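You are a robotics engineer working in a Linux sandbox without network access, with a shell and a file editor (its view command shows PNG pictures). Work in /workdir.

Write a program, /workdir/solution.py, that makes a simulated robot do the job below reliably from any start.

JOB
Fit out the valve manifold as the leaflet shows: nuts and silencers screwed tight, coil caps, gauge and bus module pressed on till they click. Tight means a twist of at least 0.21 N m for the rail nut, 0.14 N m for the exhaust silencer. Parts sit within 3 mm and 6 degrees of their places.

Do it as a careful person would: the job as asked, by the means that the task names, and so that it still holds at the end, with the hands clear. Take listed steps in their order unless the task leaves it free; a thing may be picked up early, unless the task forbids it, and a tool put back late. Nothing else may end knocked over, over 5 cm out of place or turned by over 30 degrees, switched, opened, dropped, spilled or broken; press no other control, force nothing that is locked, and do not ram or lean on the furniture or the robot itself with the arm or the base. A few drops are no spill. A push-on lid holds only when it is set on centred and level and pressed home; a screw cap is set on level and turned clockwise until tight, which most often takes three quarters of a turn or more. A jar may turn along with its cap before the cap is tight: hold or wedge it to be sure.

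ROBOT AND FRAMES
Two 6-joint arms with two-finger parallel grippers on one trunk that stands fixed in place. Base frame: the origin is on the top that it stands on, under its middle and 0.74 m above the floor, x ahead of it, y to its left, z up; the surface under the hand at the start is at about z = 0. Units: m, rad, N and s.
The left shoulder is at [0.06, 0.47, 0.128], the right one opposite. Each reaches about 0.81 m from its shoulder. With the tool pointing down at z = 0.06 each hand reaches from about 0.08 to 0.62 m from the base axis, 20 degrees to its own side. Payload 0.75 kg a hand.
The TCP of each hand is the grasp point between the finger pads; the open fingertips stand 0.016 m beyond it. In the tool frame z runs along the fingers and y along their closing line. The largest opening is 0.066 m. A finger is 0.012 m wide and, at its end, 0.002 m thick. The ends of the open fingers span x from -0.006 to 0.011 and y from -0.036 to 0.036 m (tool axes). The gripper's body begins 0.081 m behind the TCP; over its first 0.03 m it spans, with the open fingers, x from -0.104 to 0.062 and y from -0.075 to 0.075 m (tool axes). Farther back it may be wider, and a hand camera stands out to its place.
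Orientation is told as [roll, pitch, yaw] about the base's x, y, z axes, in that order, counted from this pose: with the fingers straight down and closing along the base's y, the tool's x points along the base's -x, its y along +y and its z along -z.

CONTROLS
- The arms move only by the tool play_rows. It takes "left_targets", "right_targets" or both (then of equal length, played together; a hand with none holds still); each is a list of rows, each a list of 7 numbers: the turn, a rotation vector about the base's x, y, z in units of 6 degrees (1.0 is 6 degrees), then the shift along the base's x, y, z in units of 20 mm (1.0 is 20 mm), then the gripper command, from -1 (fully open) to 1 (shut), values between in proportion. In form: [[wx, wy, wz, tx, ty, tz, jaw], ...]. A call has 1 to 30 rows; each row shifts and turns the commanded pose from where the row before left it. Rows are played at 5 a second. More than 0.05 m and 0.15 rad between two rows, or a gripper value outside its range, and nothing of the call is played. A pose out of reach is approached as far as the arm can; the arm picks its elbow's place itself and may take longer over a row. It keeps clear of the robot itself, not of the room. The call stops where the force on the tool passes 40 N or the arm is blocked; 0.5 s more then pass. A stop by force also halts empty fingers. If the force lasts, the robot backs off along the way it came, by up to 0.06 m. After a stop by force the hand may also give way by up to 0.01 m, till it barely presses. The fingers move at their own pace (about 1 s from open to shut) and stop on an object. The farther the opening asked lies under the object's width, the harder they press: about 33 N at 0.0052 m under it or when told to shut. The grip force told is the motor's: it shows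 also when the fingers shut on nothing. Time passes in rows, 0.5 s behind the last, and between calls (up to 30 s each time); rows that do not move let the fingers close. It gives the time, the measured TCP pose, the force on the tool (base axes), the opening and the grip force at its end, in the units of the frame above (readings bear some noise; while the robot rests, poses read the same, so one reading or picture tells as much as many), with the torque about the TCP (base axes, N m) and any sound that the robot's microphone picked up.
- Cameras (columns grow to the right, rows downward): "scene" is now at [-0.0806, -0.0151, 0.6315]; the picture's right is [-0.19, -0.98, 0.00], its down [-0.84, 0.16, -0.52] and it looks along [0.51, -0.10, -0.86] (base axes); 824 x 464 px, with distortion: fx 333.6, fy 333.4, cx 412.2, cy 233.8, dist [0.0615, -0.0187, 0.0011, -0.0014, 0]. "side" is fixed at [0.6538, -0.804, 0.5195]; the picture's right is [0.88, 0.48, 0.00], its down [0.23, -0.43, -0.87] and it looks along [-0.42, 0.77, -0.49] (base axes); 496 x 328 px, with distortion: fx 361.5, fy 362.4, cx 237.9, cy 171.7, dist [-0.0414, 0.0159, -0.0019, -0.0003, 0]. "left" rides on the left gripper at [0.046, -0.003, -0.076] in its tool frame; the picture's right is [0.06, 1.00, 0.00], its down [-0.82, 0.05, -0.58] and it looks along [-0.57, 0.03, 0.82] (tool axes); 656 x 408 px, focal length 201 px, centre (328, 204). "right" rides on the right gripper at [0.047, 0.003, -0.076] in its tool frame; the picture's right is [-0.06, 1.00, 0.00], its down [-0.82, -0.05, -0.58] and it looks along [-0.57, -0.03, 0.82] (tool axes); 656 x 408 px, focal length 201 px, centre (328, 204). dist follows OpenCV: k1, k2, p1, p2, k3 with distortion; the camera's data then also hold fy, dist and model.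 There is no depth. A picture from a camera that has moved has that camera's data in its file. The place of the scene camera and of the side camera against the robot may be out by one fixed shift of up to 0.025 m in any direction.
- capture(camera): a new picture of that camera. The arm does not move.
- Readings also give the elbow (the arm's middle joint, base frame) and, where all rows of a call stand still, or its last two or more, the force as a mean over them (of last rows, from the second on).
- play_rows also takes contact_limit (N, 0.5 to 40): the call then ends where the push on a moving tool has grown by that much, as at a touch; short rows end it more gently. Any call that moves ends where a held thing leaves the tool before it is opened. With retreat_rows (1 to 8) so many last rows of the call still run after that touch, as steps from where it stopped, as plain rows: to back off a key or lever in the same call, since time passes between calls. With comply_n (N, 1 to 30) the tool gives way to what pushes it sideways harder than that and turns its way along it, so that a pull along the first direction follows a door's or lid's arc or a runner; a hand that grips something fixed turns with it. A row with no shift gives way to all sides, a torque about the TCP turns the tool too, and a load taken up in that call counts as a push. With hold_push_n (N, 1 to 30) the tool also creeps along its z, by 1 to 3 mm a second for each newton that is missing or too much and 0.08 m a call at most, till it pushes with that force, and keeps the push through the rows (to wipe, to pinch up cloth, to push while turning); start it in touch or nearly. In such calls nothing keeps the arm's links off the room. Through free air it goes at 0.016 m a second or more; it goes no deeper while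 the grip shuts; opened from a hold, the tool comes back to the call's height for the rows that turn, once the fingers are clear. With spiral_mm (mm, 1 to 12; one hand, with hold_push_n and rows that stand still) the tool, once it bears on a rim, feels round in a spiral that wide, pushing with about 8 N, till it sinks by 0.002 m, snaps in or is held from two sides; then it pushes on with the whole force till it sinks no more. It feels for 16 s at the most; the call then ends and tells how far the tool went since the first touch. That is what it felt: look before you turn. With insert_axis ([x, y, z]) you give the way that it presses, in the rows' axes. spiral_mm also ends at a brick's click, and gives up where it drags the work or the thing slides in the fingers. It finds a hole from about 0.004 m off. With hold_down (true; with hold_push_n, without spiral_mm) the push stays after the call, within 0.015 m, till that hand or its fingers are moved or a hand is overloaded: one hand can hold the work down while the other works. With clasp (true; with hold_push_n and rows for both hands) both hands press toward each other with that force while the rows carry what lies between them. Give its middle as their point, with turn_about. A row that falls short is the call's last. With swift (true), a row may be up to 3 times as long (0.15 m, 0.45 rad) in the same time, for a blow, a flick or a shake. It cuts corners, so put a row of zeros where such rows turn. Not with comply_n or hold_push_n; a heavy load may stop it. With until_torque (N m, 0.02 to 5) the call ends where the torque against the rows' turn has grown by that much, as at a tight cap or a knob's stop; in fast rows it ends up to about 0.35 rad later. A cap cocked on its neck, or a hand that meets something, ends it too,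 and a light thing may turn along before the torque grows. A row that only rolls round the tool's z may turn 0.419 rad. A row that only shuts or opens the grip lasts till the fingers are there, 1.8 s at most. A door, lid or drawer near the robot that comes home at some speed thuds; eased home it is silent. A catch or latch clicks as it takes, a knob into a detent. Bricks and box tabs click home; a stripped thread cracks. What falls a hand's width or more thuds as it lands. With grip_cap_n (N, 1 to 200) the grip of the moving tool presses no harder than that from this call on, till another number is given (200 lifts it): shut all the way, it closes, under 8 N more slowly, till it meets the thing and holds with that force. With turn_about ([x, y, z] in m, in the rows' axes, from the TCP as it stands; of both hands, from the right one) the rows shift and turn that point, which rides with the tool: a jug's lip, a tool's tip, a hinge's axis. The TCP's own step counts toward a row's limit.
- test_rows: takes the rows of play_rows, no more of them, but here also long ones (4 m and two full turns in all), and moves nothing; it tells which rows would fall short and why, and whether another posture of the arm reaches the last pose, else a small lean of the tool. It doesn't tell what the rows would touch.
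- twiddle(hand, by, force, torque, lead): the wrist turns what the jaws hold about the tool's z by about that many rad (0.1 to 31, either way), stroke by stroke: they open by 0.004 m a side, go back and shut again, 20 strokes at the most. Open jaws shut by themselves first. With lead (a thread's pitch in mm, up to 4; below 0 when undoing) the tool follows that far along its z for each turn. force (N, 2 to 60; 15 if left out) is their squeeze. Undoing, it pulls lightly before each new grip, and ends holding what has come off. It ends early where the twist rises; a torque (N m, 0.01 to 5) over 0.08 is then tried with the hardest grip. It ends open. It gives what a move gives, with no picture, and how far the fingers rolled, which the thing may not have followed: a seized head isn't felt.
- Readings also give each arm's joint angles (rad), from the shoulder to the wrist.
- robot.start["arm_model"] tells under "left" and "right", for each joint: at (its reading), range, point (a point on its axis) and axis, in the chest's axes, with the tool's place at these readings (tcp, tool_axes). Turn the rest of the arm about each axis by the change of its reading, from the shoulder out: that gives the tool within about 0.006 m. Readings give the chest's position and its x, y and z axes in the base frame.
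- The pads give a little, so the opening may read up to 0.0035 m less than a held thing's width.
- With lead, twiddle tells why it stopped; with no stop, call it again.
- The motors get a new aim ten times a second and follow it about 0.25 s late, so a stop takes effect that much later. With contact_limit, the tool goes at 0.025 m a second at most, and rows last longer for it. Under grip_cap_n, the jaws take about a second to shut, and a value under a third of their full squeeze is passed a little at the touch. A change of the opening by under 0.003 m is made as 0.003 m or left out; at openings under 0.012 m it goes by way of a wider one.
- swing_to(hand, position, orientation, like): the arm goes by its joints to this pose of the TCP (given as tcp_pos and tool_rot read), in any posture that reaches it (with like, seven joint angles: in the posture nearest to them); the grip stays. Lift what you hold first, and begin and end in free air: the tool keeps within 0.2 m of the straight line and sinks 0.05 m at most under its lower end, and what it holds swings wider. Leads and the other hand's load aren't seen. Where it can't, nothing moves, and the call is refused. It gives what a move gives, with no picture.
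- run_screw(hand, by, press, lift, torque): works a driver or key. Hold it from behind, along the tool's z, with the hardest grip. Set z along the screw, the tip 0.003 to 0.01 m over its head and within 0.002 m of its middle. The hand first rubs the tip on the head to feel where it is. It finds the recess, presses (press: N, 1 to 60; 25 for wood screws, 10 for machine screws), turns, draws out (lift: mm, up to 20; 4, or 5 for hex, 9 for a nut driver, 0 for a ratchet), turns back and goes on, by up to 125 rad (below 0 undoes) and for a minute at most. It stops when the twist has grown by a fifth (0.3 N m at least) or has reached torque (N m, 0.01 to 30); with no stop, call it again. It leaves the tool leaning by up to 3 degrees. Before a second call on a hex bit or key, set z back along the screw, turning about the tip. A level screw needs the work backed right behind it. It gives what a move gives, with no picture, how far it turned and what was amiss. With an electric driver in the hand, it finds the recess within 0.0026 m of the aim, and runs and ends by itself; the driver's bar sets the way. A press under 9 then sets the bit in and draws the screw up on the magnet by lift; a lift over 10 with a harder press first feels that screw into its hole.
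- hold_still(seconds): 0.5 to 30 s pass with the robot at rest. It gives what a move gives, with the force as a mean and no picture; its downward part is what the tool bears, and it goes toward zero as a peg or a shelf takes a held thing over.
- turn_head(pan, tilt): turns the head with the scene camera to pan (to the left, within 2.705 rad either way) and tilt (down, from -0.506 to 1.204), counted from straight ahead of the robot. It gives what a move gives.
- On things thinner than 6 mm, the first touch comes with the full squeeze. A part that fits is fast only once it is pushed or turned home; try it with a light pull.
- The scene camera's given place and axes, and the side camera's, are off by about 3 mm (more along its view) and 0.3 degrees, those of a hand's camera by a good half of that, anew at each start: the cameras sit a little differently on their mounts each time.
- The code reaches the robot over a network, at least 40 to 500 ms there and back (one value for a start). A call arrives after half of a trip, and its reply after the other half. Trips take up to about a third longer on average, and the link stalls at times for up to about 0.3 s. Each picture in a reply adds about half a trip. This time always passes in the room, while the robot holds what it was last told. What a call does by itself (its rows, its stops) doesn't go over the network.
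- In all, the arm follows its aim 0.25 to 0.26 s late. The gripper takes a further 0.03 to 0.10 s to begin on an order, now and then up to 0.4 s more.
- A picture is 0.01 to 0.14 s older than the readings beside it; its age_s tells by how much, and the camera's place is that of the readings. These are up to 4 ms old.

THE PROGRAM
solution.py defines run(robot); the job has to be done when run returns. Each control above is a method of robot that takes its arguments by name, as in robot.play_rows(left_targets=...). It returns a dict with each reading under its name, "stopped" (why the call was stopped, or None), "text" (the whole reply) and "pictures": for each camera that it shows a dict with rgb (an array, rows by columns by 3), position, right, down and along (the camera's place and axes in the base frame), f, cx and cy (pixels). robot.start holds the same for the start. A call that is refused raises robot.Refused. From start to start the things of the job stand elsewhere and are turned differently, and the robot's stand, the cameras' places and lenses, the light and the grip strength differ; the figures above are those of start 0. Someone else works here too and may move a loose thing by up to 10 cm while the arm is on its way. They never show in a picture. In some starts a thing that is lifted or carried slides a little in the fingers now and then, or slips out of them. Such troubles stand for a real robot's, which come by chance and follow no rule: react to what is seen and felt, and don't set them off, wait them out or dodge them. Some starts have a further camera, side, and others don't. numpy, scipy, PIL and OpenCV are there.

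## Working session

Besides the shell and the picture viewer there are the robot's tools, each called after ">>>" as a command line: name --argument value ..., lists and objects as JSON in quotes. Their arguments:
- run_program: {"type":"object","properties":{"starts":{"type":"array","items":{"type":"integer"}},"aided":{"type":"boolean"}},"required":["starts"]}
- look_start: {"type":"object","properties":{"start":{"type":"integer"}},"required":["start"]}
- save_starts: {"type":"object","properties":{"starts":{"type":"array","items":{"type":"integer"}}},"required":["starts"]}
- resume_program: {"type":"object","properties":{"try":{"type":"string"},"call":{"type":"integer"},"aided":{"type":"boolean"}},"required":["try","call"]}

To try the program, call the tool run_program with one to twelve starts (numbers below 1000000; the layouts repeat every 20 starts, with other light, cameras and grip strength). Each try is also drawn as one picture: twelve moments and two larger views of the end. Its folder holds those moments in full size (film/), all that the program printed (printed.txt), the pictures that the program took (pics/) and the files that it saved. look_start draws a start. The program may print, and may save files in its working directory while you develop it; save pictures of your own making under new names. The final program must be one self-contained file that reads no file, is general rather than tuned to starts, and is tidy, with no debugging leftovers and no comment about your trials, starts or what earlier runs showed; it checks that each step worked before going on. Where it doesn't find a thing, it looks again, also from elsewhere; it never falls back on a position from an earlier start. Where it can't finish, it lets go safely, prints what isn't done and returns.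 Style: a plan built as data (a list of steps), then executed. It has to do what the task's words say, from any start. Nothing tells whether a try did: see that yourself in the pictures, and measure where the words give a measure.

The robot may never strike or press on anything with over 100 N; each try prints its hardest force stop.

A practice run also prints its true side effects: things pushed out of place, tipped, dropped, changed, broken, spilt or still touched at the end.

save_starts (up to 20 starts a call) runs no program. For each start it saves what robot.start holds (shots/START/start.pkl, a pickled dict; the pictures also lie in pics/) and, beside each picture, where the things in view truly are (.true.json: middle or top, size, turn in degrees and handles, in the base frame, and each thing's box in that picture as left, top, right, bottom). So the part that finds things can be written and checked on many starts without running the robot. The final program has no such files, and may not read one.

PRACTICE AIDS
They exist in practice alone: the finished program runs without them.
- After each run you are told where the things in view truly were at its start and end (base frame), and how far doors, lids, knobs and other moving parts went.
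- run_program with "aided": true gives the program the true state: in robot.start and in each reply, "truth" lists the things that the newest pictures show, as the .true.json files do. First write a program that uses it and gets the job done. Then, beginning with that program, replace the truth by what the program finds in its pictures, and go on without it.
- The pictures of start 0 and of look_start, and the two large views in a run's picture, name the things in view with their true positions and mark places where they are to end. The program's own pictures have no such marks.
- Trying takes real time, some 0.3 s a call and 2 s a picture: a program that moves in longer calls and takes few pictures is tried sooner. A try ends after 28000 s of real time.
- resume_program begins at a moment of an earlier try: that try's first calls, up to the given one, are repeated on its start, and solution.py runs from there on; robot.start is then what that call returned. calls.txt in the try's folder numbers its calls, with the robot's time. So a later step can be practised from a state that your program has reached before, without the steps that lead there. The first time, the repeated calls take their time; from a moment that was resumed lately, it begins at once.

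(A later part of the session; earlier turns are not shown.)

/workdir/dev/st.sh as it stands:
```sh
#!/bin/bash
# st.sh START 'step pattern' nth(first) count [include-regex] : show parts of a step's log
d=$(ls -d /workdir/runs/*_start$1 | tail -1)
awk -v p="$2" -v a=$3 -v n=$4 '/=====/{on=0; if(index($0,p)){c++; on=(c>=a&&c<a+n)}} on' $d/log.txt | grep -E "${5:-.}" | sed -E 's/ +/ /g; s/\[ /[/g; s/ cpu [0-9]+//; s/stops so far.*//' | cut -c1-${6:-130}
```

```bash
cd /workdir && P='==|choose|load|hover|lowered|locate|confirm|TROUBLE|snap|pop|pushed|spiral'; dev/st.sh 22 'rail nut (stud 1' 1 1 "$P|pic" | tail -9; dev/st.sh 22 'gauge (the' 1 2 "$P|pic|check gauge" | grep -v "load sup" | cut -c1-110| tr '\n' '|'; echo; echo; dev/st.sh 21 'cap (coil 3' 1 1 "$P|pic|down|check"| tr '\n' '|'; echo; echo;  dev/st.sh 26 'cap (coil 3' 1 2 "$P|pic|check" | tr '\n' '|'
```

```text
 pic 73
 hover r[0.2 -0.1 0. ] t[0.1 0.1 15.7] slant 1
 load sup 0.70>0.70 ext 88 change [0.2 -0.1 -0.4] [0.6 -0. -0.7]
 pic 74
 lowered rail nut True r[-0.2 0.2 0.4] t[0.2 0.8 8.7] ([0.252, 0.072, 0.089], -109.0, 0, [0.081, 0.097])
 pic 75
 locate rail nut 0.72 r[-0.2 -0.4 2.6] t[-0.2 -0.1 1.4] ([0.252, 0.072, 0.089], -109.0, 0, [0.081, 0.097])
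 confirm stud 1 False r[0. -0.6 123. ] t[-0.6 -0.3 10.1]
TROUBLE the rail nut does not sit right on stud 1
===== press on gauge (the gauge port)| choose right cost 0.5 the gauge port [207.3 -319.7 2.9] slant 0| pic 190| check gauge 0.90 d=0.13 [207.5 -319.7 1.2] moved [0.2 0. -1.7] lean 0| pick miss [-0.4 -0.4 -0.3] cost 0.5| pic 191| pic 192| pic 193| hover r[0.1 0.1 0.3] t[-0.1 0.2 11.2] slant 0| pic 194| lowered gauge False r[0.1 -0.2 0.1] t[0.9 -0.1 10.2] None| pic 195| pic 196| pic 197| hover r[-0.1 -0. -0.1] t[-0.2 -0.3 11.7] slant 0| pic 198| lowered gauge False r[0.1 -0.1 -0.1] t[0.9 0.1 3.1] None|1276.3 r n2 hold_push_n=6 spiral_mm=4 insert_axis=[0, 0, -1] [327.7 -23.1 59.2] F [-8. -13. -6.] Mz 0.00 op 40| pic 199| locate gauge 0.90 r[-0.6 -1. 0.2] t[0.1 -1.8 1.4] None| confirm the gauge port False r[-0.4 -1.4 61.2] t[1.6 0.3 3.9]|TROUBLE the gauge does not sit right on the gauge port|===== press on gauge (the gauge port)| choose right cost 0.2 the gauge port [327.6 -22.8 24.7] slant 1| pic 200| check gauge 0.89 d=0.14 [327.7 -22.8 24.2] moved [0.1 0. -0.6] lean 1| pick miss [0. -0.3 0.1] cost 0.2|1288.6 r n1 [327.2 -21.9 81.8] F [-4. -4. -8.] Mz 0.01 op 40.2/32 heard: pop| pic 201| pic 202| pic 203| hover r[-0.1 0.1 0. ] t[-0.2 -0.4 12.3] slant 0| pic 204| lowered gauge False r[0.7 -0.1 0.1] t[-0.9 -0.3 3.3] None| pic 205| pic 206| pic 207| hover r[-0.1 0.1 0. ] t[0.3 0.2 10.7] slant 1| pic 208| lowered gauge False r[0.2 0.3 0.2] t[-0.8 -0.1 3.4] None|1318.5 r n2 hold_push_n=6 spiral_mm=4 insert_axis=[0, 0, -1] [328.2 -21.6 60.5] F [-7. -14. -7.] Mz 0.06 op 40| pic 209| lowered gauge True r[2.4 0.6 0.3] t[-1. 0.5 2.5] None| pushed 6| pushed 12| pushed 17| pushed 22| pushed 26| pushed 30| pic 210| locate gauge 0.90 r[-1.1 0.6 -0.1] t[0.1 0.2 1.8] None| confirm the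 gauge port False r[1.8 -0.6 -119.9] t[1.2 0.2 4.2]|TROUBLE the gauge does not sit right on the gauge port|

===== press on coil cap (coil 3)| choose right cost 0.1 coil 3 [221.3 -274.6 -0.8] slant 0| pic 165| check coil cap 0.93 d=0.15 [222.4 -274.7 -0.8] moved [1.1 -0.1 -0.1] lean 0| check coil cap 0.94 d=0.18 [244.8 -213.5 22.8] moved [3.3 2.4 -0.1] lean 180| pick miss [-0.8 -0.9 -1.2] cost 0.1| load sup 0.90>0.90 ext 52 change [-0.2 1. -0.2] [0.9 0.1 0.6]| pic 166| load sup 0.85>0.85 ext 52 change [-0.1 0.1 -0.1] [-0. 0.1 0.1]| pic 167| load sup 0.87>0.87 ext 50 change [-0.1 0.1 -0.2] [-0. 0. 0.1]| pic 168| hover r[0.2 -0.3 -0. ] t[1.3 0.8 8.2] slant 2| down r[-0.2 -0.1 -0. ] t[0.2 -0.6 5.8] to 7.0| down r[0. -0.1 -0.1] t[0.2 -0.1 5.8] to 4.3| down r[0.1 0.1 0. ] t[-0.4 0.2 2.1] to 1.7| down r[0.1 0.2 -0. ] t[-0.5 0.4 -0.8] to -1.0| load sup 0.76>0.86 ext 33 change [0.1 -9.3 -0.3] [-6.4 -0.3 3.7]| pic 169| lowered coil cap False r[9.4 0. 0.3] t[-0.2 6.8 -4.3] ([0.329, 0.017, 0.072], 90.0, 2, [0.059, 0.084])| load sup 0.72>0.97 ext 51 change [-0.1 11.5 0.1] [5.3 0.1 -0.9]| pic 170| load sup 0.87>0.87 ext 51 change [0. -1.1 0. ] [0.6 0. -1.3]| pic 171| load sup 0.89>0.89 ext 51 change [-0.1 -0.7 0.1] [0.2 0.1 -0.4]| pic 172| hover r[-0.2 0.1 -0. ] t[0.1 -0.6 8.9] slant 2| down r[0.2 -0.3 0.1] t[0.4 1.3 5.6] to 7.0| down r[0.1 0. 0. ] t[-0.5 0.5 3.4] to 4.3| down r[0.1 0.1 0.1] t[-0.6 0.3 3.6] to 1.7| down r[0.1 0.3 -0.1] t[-0.3 0.7 1. ] to -1.0| load sup 0.79>0.90 ext 34 change [-0. -9.4 -0.3] [-6.3 -0.3 3.6]| pic 173| lowered coil cap False r[9.5 0.2 0.2] t[0. 7.1 -2.4] ([0.329, 0.017, 0.075], 89.0, 2, [0.062, 0.087])|1740.1 r n2 hold_push_n=6 spiral_mm=4 insert_axis=[0, 0, -1] [329.5 19. 78.6] F [12. 22. 9.] Mz -0.04 op 17.2/32 the right tool we| pic 174| locate coil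 cap 0.57 r[-3.3 0.1 1.2] t[-0.7 -3.1 5.6] ([0.33, 0.017, 0.071], 89.0, 0, [0.058, 0.083])| confirm coil 3 False r[6.5 1. 1.3] t[-1. 3.3 -1.1]|TROUBLE the coil cap does not sit right on coil 3|

===== press on coil cap (coil 3)| choose right cost 1.4 coil 3 [148.2 -278.7 -0.8] slant 8| pic 191| check coil cap 0.92 d=0.15 [149.7 -278.6 -1. ] moved [1.5 0.1 -0.1] lean 0| pick miss [-0.2 -0.2 -0.5] cost 1.3| load sup 0.78>0.78 ext 50 change [0. 0.5 -0.2] [-1.1 -0.1 -0.6]| pic 192| load sup 0.89>0.89 ext 50 change [-0. 0.3 -0.2] [0.1 0. 0.1]| pic 193| load sup 0.96>0.96 ext 50 change [-0.1 0. 0.1] [-0.1 0. 0.2]| pic 194| hover r[0.1 0. -0.1] t[-0. 0.7 11.3] slant 7| load sup 0.96>0.96 ext 50 change [-0. -0.4 -0. ] [-0.1 -0. -0. ]| pic 195| lowered coil cap False r[-0.3 0.2 0.2] t[0.6 -0.3 9.2] ([0.331, 0.068, 0.082], -90.0, 1, [0.069, 0.095])| load sup 0.88>0.88 ext 50 change [0.1 -0.1 -0.2] [0. 0. -0.1]| pic 196| load sup 0.90>0.90 ext 50 change [0. 0.2 -0. ] [0.1 -0. -0.1]| pic 197| load sup 0.98>0.98 ext 50 change [-0.1 -0.2 0.1] [-0.2 0. 0.2]| pic 198| hover r[-0. 0.2 -0. ] t[0.3 -0.3 10.9] slant 8| load sup 0.96>0.96 ext 50 change [-0. -0.1 -0.1] [-0.1 0. -0. ]| pic 199| lowered coil cap False r[-0.1 0. 0.1] t[0.4 -0.4 5.1] ([0.331, 0.068, 0.078], -90.0, 1, [0.065, 0.091])|1527.9 r n2 hold_push_n=6 spiral_mm=4 insert_axis=[0, 0, -1] [328. 63.8 80.4] F [-11. -22. -6.] Mz 0.00 op 17.3/32 the right tool | load sup 0.96>0.96 ext 50 change [0.1 -1.1 -0. ] [-0.1 0.1 -0.2]| pic 200| lowered coil cap True r[-1.2 -2.4 0.1] t[-0.9 0.6 0.9] ([0.33, 0.066, 0.074], -90.0, 2, [0.061, 0.087])| pushed 6| pushed 12| pushed 17| pushed 22| pic 201| locate coil cap 0.88 r[3.1 3.3 -0.1] t[1. 1.4 4.3] ([0.33, 0.067, 0.072], -91.0, 0, [0.059, 0.084])| confirm coil 3 False r[-1.4 2.5 180. ] t[0.2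 -1.9 4. ]|TROUBLE the coil cap does not sit right on coil 3|===== press on coil cap (coil 3)| choose left cost 1.9 coil 3 [327.2 65.1 61.4] slant 2| pic 202| check coil cap 0.73 d=0.14 [328.1 65.8 61.2] moved [0.9 0.7 -0.2] lean 2| pick miss [-0. 0.5 -0.6] cost 1.7| load sup 0.83>0.83 ext 51 change [0. 0.3 -0.2] [-1.3 -0.3 1.1]| pic 203| load sup 0.81>0.81 ext 50 change [0.1 0.8 -0.1] [-0.2 -0. 0.9]| pic 204| load sup 0.71>0.90 ext 50 change [-0.5 1.7 0.3] [-1.5 0.5 3.5]| pic 205| hover r[0. 0.1 0. ] t[-0.1 0.1 11.1] slant 3| load sup 0.80>0.80 ext 51 change [-0.4 -0.1 0.1] [0.4 0.3 -0.6]| pic 206| lowered coil cap False r[-0.2 -0.8 -0.2] t[0.4 0.1 4.7] ([0.33, 0.069, 0.078], -90.0, 3, [0.065, 0.091])| load sup 0.84>0.84 ext 50 change [0.3 -0.5 -0.3] [0. -0.2 -0.4]| pic 207| load sup 0.83>0.83 ext 50 change [0. -0.1 -0.2] [0.1 -0. -0.2]| pic 208| load sup 0.80>0.80 ext 50 change [-0.1 -0. 0.1] [-0. 0. 0.1]| pic 209| hover r[-0.1 0.1 -0.1] t[-0.2 0.2 10.4] slant 2| load sup 0.62>0.86 ext 37 change [0. -14. 0.1] [-7.8 0.1 1.9]| pic 210| lowered coil cap False r[-14.4 -0. 0.1] t[0.1 -9.3 -1.5] ([0.33, 0.067, 0.073], -90.0, 3, [0.06, 0.086])|1589.5 l n2 hold_push_n=6 spiral_mm=4 insert_axis=[0, 0, -1] [329.1 68.3 81.7] F [1. -1. 1.] Mz -0.02 op 17.3/31 the left tool wen| pic 211| locate coil cap 0.83 r[7.8 0.7 -1.3] t[-0.5 4.4 -0.8] ([0.33, 0.067, 0.071], -90.0, 0, [0.058, 0.083])| confirm coil 3 False r[-5.6 -5.2 88.6] t[5.1 -0.4 -5.7]|TROUBLE the coil cap does not sit right on coil 3|
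```

```bash
cd /workdir && wc -l src/*.py && ls dev runs | head -100
```

```text
   104 src/a_geometry.py
   149 src/b_solids.py
   183 src/c_shapes.py
   353 src/d_vision.py
   320 src/e_arm.py
   115 src/f_search.py
   222 src/g_bench.py
   185 src/h_grasp.py
   265 src/i_handling.py
   158 src/j_fitting.py
    72 src/k_plan.py
  2126 total
dev:
ba.py
crops.py
e1.py
e2.py
e3.py
ed.py
ev1.py
ev2.py
ex0.py
ex1.py
ex2.py
ex3.py
ex4.py
ex5.py
ex6.py
exlib.py
g.sh
geo.py
kin.py
lg.sh
ml0.pkl
ml1.pkl
ml10.pkl
ml11.pkl
ml12.pkl
ml13.pkl
ml14.pkl
ml15.pkl
ml16.pkl
ml17.pkl
ml18.pkl
ml19.pkl
ml2.pkl
ml3.pkl
ml4.pkl
ml5.pkl
ml6.pkl
ml7.pkl
ml8.pkl
ml9.pkl
mv.py
near.pkl
nearR.pkl
o1
o2
pal.pkl
pal.py
show.py
sol.py
st.sh
t1.pkl
t1.py
t10.py
t11.py
t12.py
t13.py
t14.py
t15.py
t16.py
t17.py
t18.py
t19.py
t2.py
t20.py
t21.py
t22.py
t23.py
t24.py
t25.py
t26.py
t27.py
t28.py
t29.py
t3.pkl
t3.py
t30.py
t31.py
t32.py
t33.py
t34.py
t35.py
t36.py
t37.py
t38.py
t39.py
t4.py
t5.py
t6.py
t7.py
t8.py
t9.py
tones.pkl
trace.py
vt.py
x13.py
x14.py

runs:
002_start9
```

```bash
cd /workdir && cat src/a_*.py src/b_*.py src/c_*.py
```

```text
"""Fits out the valve manifold as its leaflet shows.

The arms' readings are too coarse for the fits, so the hand cameras guide every grasp and every
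insertion: models of the manifold and the parts are matched to the edges in each picture.
PLAN, at the end, lists the steps; run() carries them out and checks each before the next.
"""
import os; os.environ["OMP_NUM_THREADS"] = os.environ["OPENBLAS_NUM_THREADS"] = "1"  # DEV
import itertools
from collections import Counter
from dataclasses import dataclass, replace
from functools import cached_property

import cv2
import numpy as np
from scipy.spatial import ConvexHull

cv2.setNumThreads(1)

# ------------------------------------------------------------------------------------ geometry

MM = 1e-3
DEG = np.pi / 180
UP = np.array([0.0, 0.0, 1.0])
DOWNWARD = np.diag([-1.0, 1.0, -1.0])
norm = np.linalg.norm


def unit(v):
    return v / np.maximum(norm(v, axis=-1, keepdims=True), 1e-12)


def rot(vector):
    return cv2.Rodrigues(np.array(vector, float))[0]


def rotvec(R):
    axis = np.array([R[2, 1] - R[1, 2], R[0, 2] - R[2, 0], R[1, 0] - R[0, 1]]) / 2
    cosine = (np.trace(R[:3, :3]) - 1) / 2
    if cosine < -0.99:
        return cv2.Rodrigues(np.array(R[:3, :3]))[0].ravel()
    return unit(axis) * np.arctan2(norm(axis), cosine)


def rot_x(a):
    return rot([a, 0, 0])


def rot_y(a):
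    return rot([0, a, 0])


def rot_z(a):
    return rot([0, 0, a])


def rot_between(a, b):
    """The least turn that takes direction a to direction b."""
    axis = np.cross(a, b)
    return rot(unit(axis) * np.arctan2(norm(axis), np.dot(a, b)))


def pose(R=np.eye(3), p=(0, 0, 0)):
    T = np.eye(4)
    T[:3, :3], T[:3, 3] = R, p
    return T


def shift(x=0.0, y=0.0, z=0.0):
    return pose(p=(x, y, z))


def inverse(T):
    return pose(T[:3, :3].T, -T[:3, :3].T @ T[:3, 3])


def apply(T, points):
    return np.asarray(points) @ T[:3, :3].T + T[:3, 3]


def nudge(twist, centre):
    """The motion that turns by twist[:3] about centre and shifts by twist[3:]."""
    R = rot(twist[:3])
    return pose(R, centre - R @ centre + twist[3:])


def twist_between(A, B):
    """The twist about A's origin that takes pose A to pose B."""
    return np.r_[rotvec(B[:3, :3] @ A[:3, :3].T), B[:3, 3] - A[:3, 3]]


def blend(A, B, share):
    return nudge(share * twist_between(A, B), A[:3, 3]) @ A


def heading(T):
    return np.arctan2(T[1, 0] - T[0, 1], T[0, 0] + T[1, 1])


def lean(T):
    return np.arccos(np.clip(T[2, 2], -1, 1))


def wrap(angle, period=2 * np.pi):
    return (angle + period / 2) % period - period / 2


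# -------------------------------------------------------------------------------------- solids

# How each colour mostly looks and how it looks in other light, each as a mean and a spread in
# (red over green, blue over green, brightness). These are logarithms against the colour of the
# table; the first two level off for strong colours.
PALETTE = {
    "table": ((0.0, -0.02, -0.18), (0.035, 0.05, 0.3), (0.04, -0.16, -0.95), (0.04, 0.11, 0.33)),
    "metal": ((-0.06, 0.12, -0.25), (0.04, 0.05, 0.45), (-0.04, 0.08, -1.1), (0.16, 0.13, 0.4)),
    "white": ((-0.04, 0.06, -0.35), (0.05, 0.065, 0.45), (-0.03, -0.01, -1.1), (0.13, 0.14, 0.3)),
    "slate": ((-0.04, 0.1, -0.8), (0.045, 0.08, 0.38), (0.02, -0.08, -1.65), (0.08, 0.18, 0.4)),
    "black": ((-0.03, 0.0, -1.8), (0.13, 0.2, 0.42), (0.0, 0.05, -1.15), (0.06, 0.1, 0.3)),
    "red": ((0.56, 0.0, -1.0), (0.12, 0.12, 0.5), (0.38, -0.05, -0.8), (0.12, 0.14, 0.45)),
    "maroon": ((0.45, 0.02, -2.0), (0.2, 0.1, 0.35), (0.0, 0.13, -0.8), (0.08, 0.06, 0.5)),
    "blue": ((-0.33, 0.39, -0.95), (0.14, 0.09, 0.45), (-0.15, 0.35, -0.5), (0.08, 0.08, 0.35)),
    "green": ((-0.46, -0.26, -1.1), (0.13, 0.13, 0.5), (-0.4, -0.28, -1.9), (0.13, 0.15, 0.35)),
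    "brass": ((0.11, -0.54, -0.7), (0.045, 0.11, 0.42), (0.09, -0.35, -0.5), (0.05, 0.11, 0.4)),
    "yellow": ((0.065, -0.58, -0.45), (0.045, 0.11, 0.42), (0.06, -0.35, -0.6), (0.05, 0.12, 0.5)),
}
COLOUR = {name: index for index, name in enumerate(PALETTE)}
MAX_FACES = 26


class Solid:
    """The convex hull of some corners (given in mm), with points spread along its edges.

    tracked tells how much its edges count in a picture, from not at all to fully.
    """

    def __init__(self, corners, colour, spacing=1.6, tracked=1.0):
        self.corners = np.array(corners, float) * MM
        self.colour = COLOUR[colour]
        self.middle = (self.corners.min(0) + self.corners.max(0)) / 2
        self.radius = norm(self.corners - self.middle, axis=1).max()
        hull = ConvexHull(self.corners)
        _, first, face = np.unique(hull.equations.round(5) + 0.0, axis=0, return_index=True,
                                   return_inverse=True)
        face = face.ravel()
        self.planes = hull.equations[first]
        self.edges = np.zeros((0, 4, 3))
        for a, neighbours in enumerate(hull.neighbors if tracked else []):
            for opposite, b in enumerate(neighbours):
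                if face[a] < face[b]:
                    start, end = self.corners[np.delete(hull.simplices[a], opposite)]
                    self.add_edge(start, end, self.planes[[face[a], face[b]], :3], spacing * MM)
        self.edges[:, 1] *= tracked

    def add_edge(self, start, end, normals, spacing):
        """Each row of edges holds a point, the stretch it stands for and both faces' normals."""
        length = norm(end - start)
        if length > 0.75 * MM:
            count = max(1, round(length / spacing))
            step = (end - start) / count
            rows = [[start + (k + 0.5) * step, step, *normals] for k in range(count)]
            self.edges = np.concatenate([self.edges, rows])


def block(x, y, z, colour, cut=0.0, **options):
    """A box over the ranges x, y and z; cut takes off its upright corners."""
    outline = {(a + da * dx, b + db * dy) for a, da in zip(x, (cut, -cut))
               for b, db in zip(y, (cut, -cut)) for dx, dy in ((1, 0), (0, 1))}
    return Solid([(*xy, h) for xy in sorted(outline) for h in z], colour, **options)


def drum(radius, z, colour, at=(0, 0), sides=24, top=None, **options):
    """An upright cylinder or cone; with six sides, radius is half the width across the flats."""
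    angles = (np.arange(sides) + 0.5) * 2 * np.pi / sides
    stretch = np.cos(np.pi / sides) ** (-1 if sides == 6 else -2 / 3)
    ring = np.c_[np.cos(angles), np.sin(angles)] * stretch
    rings = zip((radius, top or radius), z)
    return Solid([(*(at + r * xy), h) for r, h in rings for xy in ring], colour, **options)


def both(half, middle=0.0):
    return middle - half, middle + half


class Shape:
    """A rigid thing made of solids, packed into arrays."""

    def __init__(self, *solids):
        self.solids = solids
        self.planes = np.array([np.resize(s.planes, (MAX_FACES, 4)) for s in solids])
        self.middles = np.array([s.middle for s in solids])
        self.radii = np.array([s.radius for s in solids])
        self.colours = np.array([s.colour for s in solids])
        self.corners = np.concatenate([s.corners for s in solids])
        self.edges = np.concatenate([s.edges for s in solids])
        self.sharp = np.einsum("ij,ij->i", self.edges[:, 2], self.edges[:, 3]) < 0.3
        self.low, self.high = self.corners.min(0), self.corners.max(0)
        self.middle = (self.low + self.high) / 2
        self.radius = norm(self.corners - self.middle, axis=1).max()

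    def edges_facing(self, eye):
        """Indices of the outline and the creases that face an eye in the shape's frame."""
        view = eye - self.edges[:, 0]
        a, b = (np.einsum("ij,ij->i", view, self.edges[:, k]) > 0 for k in (2, 3))
        return np.flatnonzero((a != b) | (a & self.sharp))

    def distance(self, points):
        """A lower bound on how far each point, in the shape's frame, lies outside it."""
        heights = self.planes[:, :, :3] @ points.T + self.planes[:, :, 3:]
        return heights.max(1).min(0)


def gap_to(points, placed, margins=0.0, enough=0.05):
    """How near any of the points comes to any of the (shape, pose) pairs, up to enough."""
    gap, margins = enough, np.broadcast_to(margins, len(points))
    for shape, T in placed:
        local = (points - T[:3, 3]) @ T[:3, :3]
        outside = np.maximum(shape.low - local, local - shape.high).max(1)
        near = outside - margins < gap
        if near.any():
            gap = min(gap, (shape.distance(local[near]) - margins[near]).min())
    return gap


def cast(placed, eye, rays):
    """Where unit rays from eye first meet one of the (shape, pose) pairs.

    Gives each ray's range, colour, face normal and index into placed (-1 for none).
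    """
    normals, gaps, middles = [], [], []
    for shape, T in placed:
        normals.append(shape.planes[:, :, :3] @ T[:3, :3].T)
        gaps.append(shape.planes[:, :, 3] + normals[-1] @ (eye - T[:3, 3]))
        middles.append(apply(T, shape.middles) - eye)
    normals, gaps, middles = (np.concatenate(a).astype("f4") for a in (normals, gaps, middles))
    radii = np.concatenate([shape.radii for shape, _ in placed])
    colours = np.concatenate([shape.colours for shape, _ in placed])
    owners = np.concatenate([[k] * len(shape.radii) for k, (shape, _) in enumerate(placed)])
    rays = rays.astype("f4")
    tangent = (middles ** 2).sum(1) - radii ** 2
    ray, solid = np.nonzero(rays @ middles.T > np.where(tangent > 0, np.abs(tangent) ** 0.5, -9))
    slope = (normals[solid] @ rays[ray, :, None])[:, :, 0]
    reach = -gaps[solid] / np.where(slope == 0, 1e-12, slope)
    entries = np.where(slope < 0, reach, -np.inf)
    face = entries.argmax(1)
    entry = entries[np.arange(len(face)), face]
    hits = np.flatnonzero((entry > 0) & (entry < np.where(slope >= 0, reach, np.inf).min(1)))
    hits = hits[np.argsort(-entry[hits])]
    ranges, normal = np.full(len(rays), np.inf), np.tile(UP, (len(rays), 1))
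    colour, owner = np.full(len(rays), COLOUR["table"]), np.full(len(rays), -1)
    ranges[ray[hits]] = entry[hits]
    normal[ray[hits]] = normals[solid[hits], face[hits]]
    colour[ray[hits]] = colours[solid[hits]]
    owner[ray[hits]] = owners[solid[hits]]
    return ranges, colour, normal, owner


# -------------------------------------------------------------------------------------- shapes

# The manifold's frame: x runs from station 1 to station 6, y to the back, z up from the table.
STATIONS = [(34 * k - 85, -24) for k in range(6)]
STUDS = [(-122, -37), (122, -37)]
PORTS = [(-22, 38), (45, 38), (110, 38)]
CONNECTOR = (-100, 38)
RACK_HOLES = [(227.3, 61.5), (287.2, 61.5), (355, 61.5)]
DECK, RACK_TOP = 28, 14


def manifold_shape():
    def above(low, high):
        return DECK + low, DECK + high

    solids = [block(both(145), (-72, 74), (8, DECK), "metal", spacing=4),
              block(both(163.3), (-72, 74), (0, 8), "slate", cut=3, tracked=0),
              block(both(16.8, CONNECTOR[0]), both(6.8, CONNECTOR[1]), above(0, 7.7), "black")]
    for x, y in STATIONS:
        solids += [block(both(9.2, x), both(24.65, y), above(0, 0.4), "black", cut=1.2, spacing=2.5),
                   block(both(2.5, x), both(15, y), above(0, 5), "metal", tracked=0),
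                   block(both(6, x), (-83, -72), (12, 24), "brass", tracked=0)]
    for at in STUDS:
        solids += [drum(6, above(0, 31.5), "metal", at, sides=6, tracked=0),
                   drum(4, above(31.5, 58), "metal", at, sides=8, tracked=0)]
    solids += [drum(5.3, above(0, 0.05), "black", at, sides=16) for at in PORTS]
    return Shape(*solids)


def leaflet_shape():
    """The leaflet on its stand, with its two darkest pictures; the origin is mid lower edge."""
    def slab(outline, colour, depths):
        corners = np.array([(*xy, depth) for xy in outline for depth in depths])
        return Solid(corners @ rot_x(60 * DEG).T, colour, spacing=6)

    return Shape(slab(itertools.product(both(211), (0, 302)), "white", (-3, 0)),
                 slab(itertools.product((58, 197), (15, 81)), "slate", (0, 0.2)),
                 slab([(-94, 41), (25, 12), (46, 50), (-70, 74)], "slate", (0, 0.2)),
                 Solid([(x, *yz) for x in both(205) for yz in ((6, 0), (153, 255), (200, 0))],
                       "white", tracked=0))


MANIFOLD, LEAFLET = manifold_shape(), leaflet_shape()
RACK = Shape(block((200.3, 386), (38.5, 84.4), (0, RACK_TOP), "slate", cut=2, spacing=3),
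             *(drum(5.8, (RACK_TOP, RACK_TOP + 0.05), "black", at, sides=12) for at in RACK_HOLES))
TRUNK = Shape(drum(52, (0, 35), "slate", sides=12), drum(34, (35, 95), "slate", sides=12),
              Solid([(x - z / 4, y, z) for x in both(17, 16) for y in both(17) for z in (95, 500)],
                    "slate"),
              *(solid for y in (-470, 470) for solid in (
                  drum(104, (0, 22), "black", (60, y), sides=8),
                  drum(68, (22, 85), "black", (60, y), sides=8),
                  block((-142, 0), both(52, y), (0, 50), "black"))))
WALLS = Shape(block((-800, -690), (-400, 570), (0, 800), "white", tracked=0),
              block((-800, 800), (470, 570), (0, 800), "white", tracked=0))
# The arm's links, each with z along it from its own joint; the hand's is in the tool frame.
LINKS = [Shape(block(both(35), both(55), (-45, 80), "black"),
               block(both(20), both(22), (80, 270), "black"),
               block((-28, 85), both(55), (262, 330), "black")),
         Shape(block(both(28), both(55), (-25, 70), "black"),
               block(both(32), both(32), (70, 330), "black")),
         Shape(block((-40, 72), both(75), (-125, -79), "black"),
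               block((-45, 60), both(36), (-215, -125), "black"))]


def finger_shape(side):
    """One finger in the tool frame, with the gripper shut."""
    def piece(*levels):
        return Solid([(x, side * y, z) for z, xs, ys in levels for x in xs for y in ys], "black",
                     tracked=0)

    return Shape(piece((16.5, (-5, 6.2), (0, 1.5)), (-44, (-28, 18.5), (5.8, 26.2))),
                 piece((-38, (-25, 17), (5.3, 24)), (-44, (-29, 23), (6, 26.5)),
                       (-49, (-31, 25.3), (6.5, 26.5)), (-55, (-29, 23.6), (7, 26.5)),
                       (-59, (-22, 18), (7, 26.5))),
                 piece((-58, (-21, 17.3), (7, 26.5)), (-81, (-21, 17.3), (7, 26.5))))


FINGERS = {side: finger_shape(side) for side in (-1, 1)}


def fingers(tool, opening):
    return [(shape, tool @ shift(y=side * opening / 2)) for side, shape in FINGERS.items()]


def hand_points():
    """Points all over the gripper, the side of the jaw that each moves with, and its margin."""
    points = []
    for z in (16.5, 11, 5, -2, -10, -20, -32, -44, -60):
        share = min((16.5 - z) / 60.5, 1)
        xs = np.linspace(-4.5 - 25 * share, 6 + 15 * share, 3 + int(3.9 * share))
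        points += [(x, side * y, z, side, 4 * share) for x in xs for side in (-1, 1)
                   for y in (5.8 * share, 1.8 + 23 * share)]
    points += [(x, y, -81, 0, 10) for x in np.linspace(-104, 62, 8) for y in np.linspace(-75, 75, 7)]
    points += [(x, y, z, 0, 10) for z in (-115, -160) for x in (-104, -20, 70) for y in (-75, 0, 75)]
    points = np.array(points, float)
    return points[:, :3] * MM, np.outer(points[:, 3], [0, 0.5, 0]), points[:, 4] * MM


HAND_POINTS, HAND_SIDES, HAND_MARGINS = hand_points()


@dataclass(eq=False)
class Kind:
    """A kind of part; its frame stands on the middle of its underside.

    folds is how often a full turn about z brings it onto itself, and 24 stands for round.
    grips lists where the pads may go, as (place, closing axis, width, dislike), in mm.
    falls lists the turns about x and y, in degrees, in which it can lie when it isn't upright.
    stem is the length of a stem that keeps it from standing anywhere but in a hole.
    """
    name: str
    count: int
    colour: str
    shape: Shape
    folds: int
    grips: list
    falls: tuple
    stem: float = 0.0

    @cached_property
    def rests(self):
        """Its poses on a level top, upright first, with its main colour over the origin."""
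        main = next(s.middle for s in self.shape.solids if s.colour == COLOUR[self.colour])
        turns = [rot_x(a * DEG) @ rot_y(b * DEG) for a, b in ((0, 0), *self.falls)]
        return [pose(R, [*-(R @ main)[:2], -(self.shape.corners @ R[2]).min()])
                for R in turns]

    def twins(self, T):
        return np.array([T @ pose(rot_z(2 * np.pi * k / self.folds)) for k in range(self.folds)])


ROUND = 24
ANY_FACE = ((0, 90), (0, -90), (90, 0), (-90, 0), (0, 180))


def valve_kind(colour, count):
    shape = Shape(block(both(10), (-26, 4), (0, 33.8), colour),
                  block(both(10), (4, 26), (0, 8.8), colour),
                  block(both(10), (4, 25.9), (8.8, 29.9), "white"),
                  block(both(4.2), both(4.2, 15), (29.9, 38), "brass"))
    grips = [((0, 0, 21), "x", 20, 0), ((0, -13, 21), "x", 20, 0.3), ((0, 13, 20), "x", 20, 0.4),
             ((0, 0, 19), "y", 52, 0.8)]
    return Kind(f"{colour} valve", count, colour, shape, 1, grips, ANY_FACE)


BLUE_VALVE, GREEN_VALVE = valve_kind("blue", 3), valve_kind("green", 2)
PLATE = Kind("blanking plate", 1, "red",
             Shape(block(both(10), both(26), (0, 8.8), "red"),
                   block(both(9.9), (-24, -2.5), (8.8, 34), "red")),
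             1, [((0, -11, 21), "x", 20, 0), ((0, -13, 23), "y", 21.5, 0.8)], ANY_FACE)
RAIL = Kind("clamp rail", 1, "metal",
            Shape(block(both(134), both(9), (0, 11.8), "metal", spacing=3),
                  *(drum(4.6, (11.8, 11.85), "black", (x, 0), sides=12) for x in both(122))),
            2, [((x, 0, 10.5), "y", 18, abs(x) / 50) for x in (0, -25, 25, -50, 50)], ((90, 0),))
NUT = Kind("rail nut", 2, "red",
           Shape(drum(13.9, (5.2, 16), "red"), drum(4.1, (16, 16.05), "maroon", sides=12),
                 drum(8.5, (0.05, 5.2), "red", sides=12, tracked=0),
                 drum(4.1, (0, 0.05), "maroon", sides=12)),
           ROUND, [((0, 0, 11.5), "any", 28, 0)], ((0, 90), (0, 180)))
SILENCER = Kind("exhaust silencer", 2, "brass",
                Shape(drum(4.5, (0, 9), "brass", sides=12, tracked=0),
                      drum(11.7, (9, 21), "brass", sides=12, tracked=0.3),
                      drum(10.6, (21, 45), "brass", top=9.57), drum(9.55, (45, 47), "brass", top=8)),
                ROUND, [((0, 0, 31), "any", 20.5, 0)], ((0, 92),), 9 * MM)
BUS_MODULE = Kind("bus module", 1, "yellow",
                  Shape(block(both(27.05), both(20.2), (0, 36.1), "yellow", cut=1.5),
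                        *(solid for x in both(14.55) for solid in (
                            drum(6.2, (36.1, 44.4), "yellow", (x, 0), sides=12, tracked=0),
                            drum(6.2, (44.4, 44.45), "metal", (x, 0), sides=12),
                            drum(4.1, (44.4, 44.55), "black", (x, 0), sides=12)))),
                  2, [((0, 0, 21), "y", 40, 0), ((0, 0, 21), "x", 54, 0.4)], ANY_FACE[::2])
GAUGE = Kind("gauge", 1, "black",
             Shape(drum(4.5, (0, 10), "brass", sides=12, tracked=0),
                   drum(9.5, (10, 19.8), "brass", sides=12, tracked=0),
                   drum(20.5, (19.8, 37), "black"), drum(18.55, (37, 37.5), "white")),
             ROUND, [((0, 0, 28), "any", 41, 0)], ((0, 51), (0, 90), (0, 180)), 10 * MM)
CAP = Kind("coil cap", 5, "black",
           Shape(block(both(9), both(9), (0, 24.6), "black"),
                 drum(2.9, (24.6, 25.1), "yellow", sides=12)),
           4, [((0, 0, 15), axis, 18, 0) for axis in "xy"], ((0, 90), (0, 180)))
KINDS = [BUS_MODULE, BLUE_VALVE, GREEN_VALVE, PLATE, NUT, SILENCER, GAUGE, CAP, RAIL]
```

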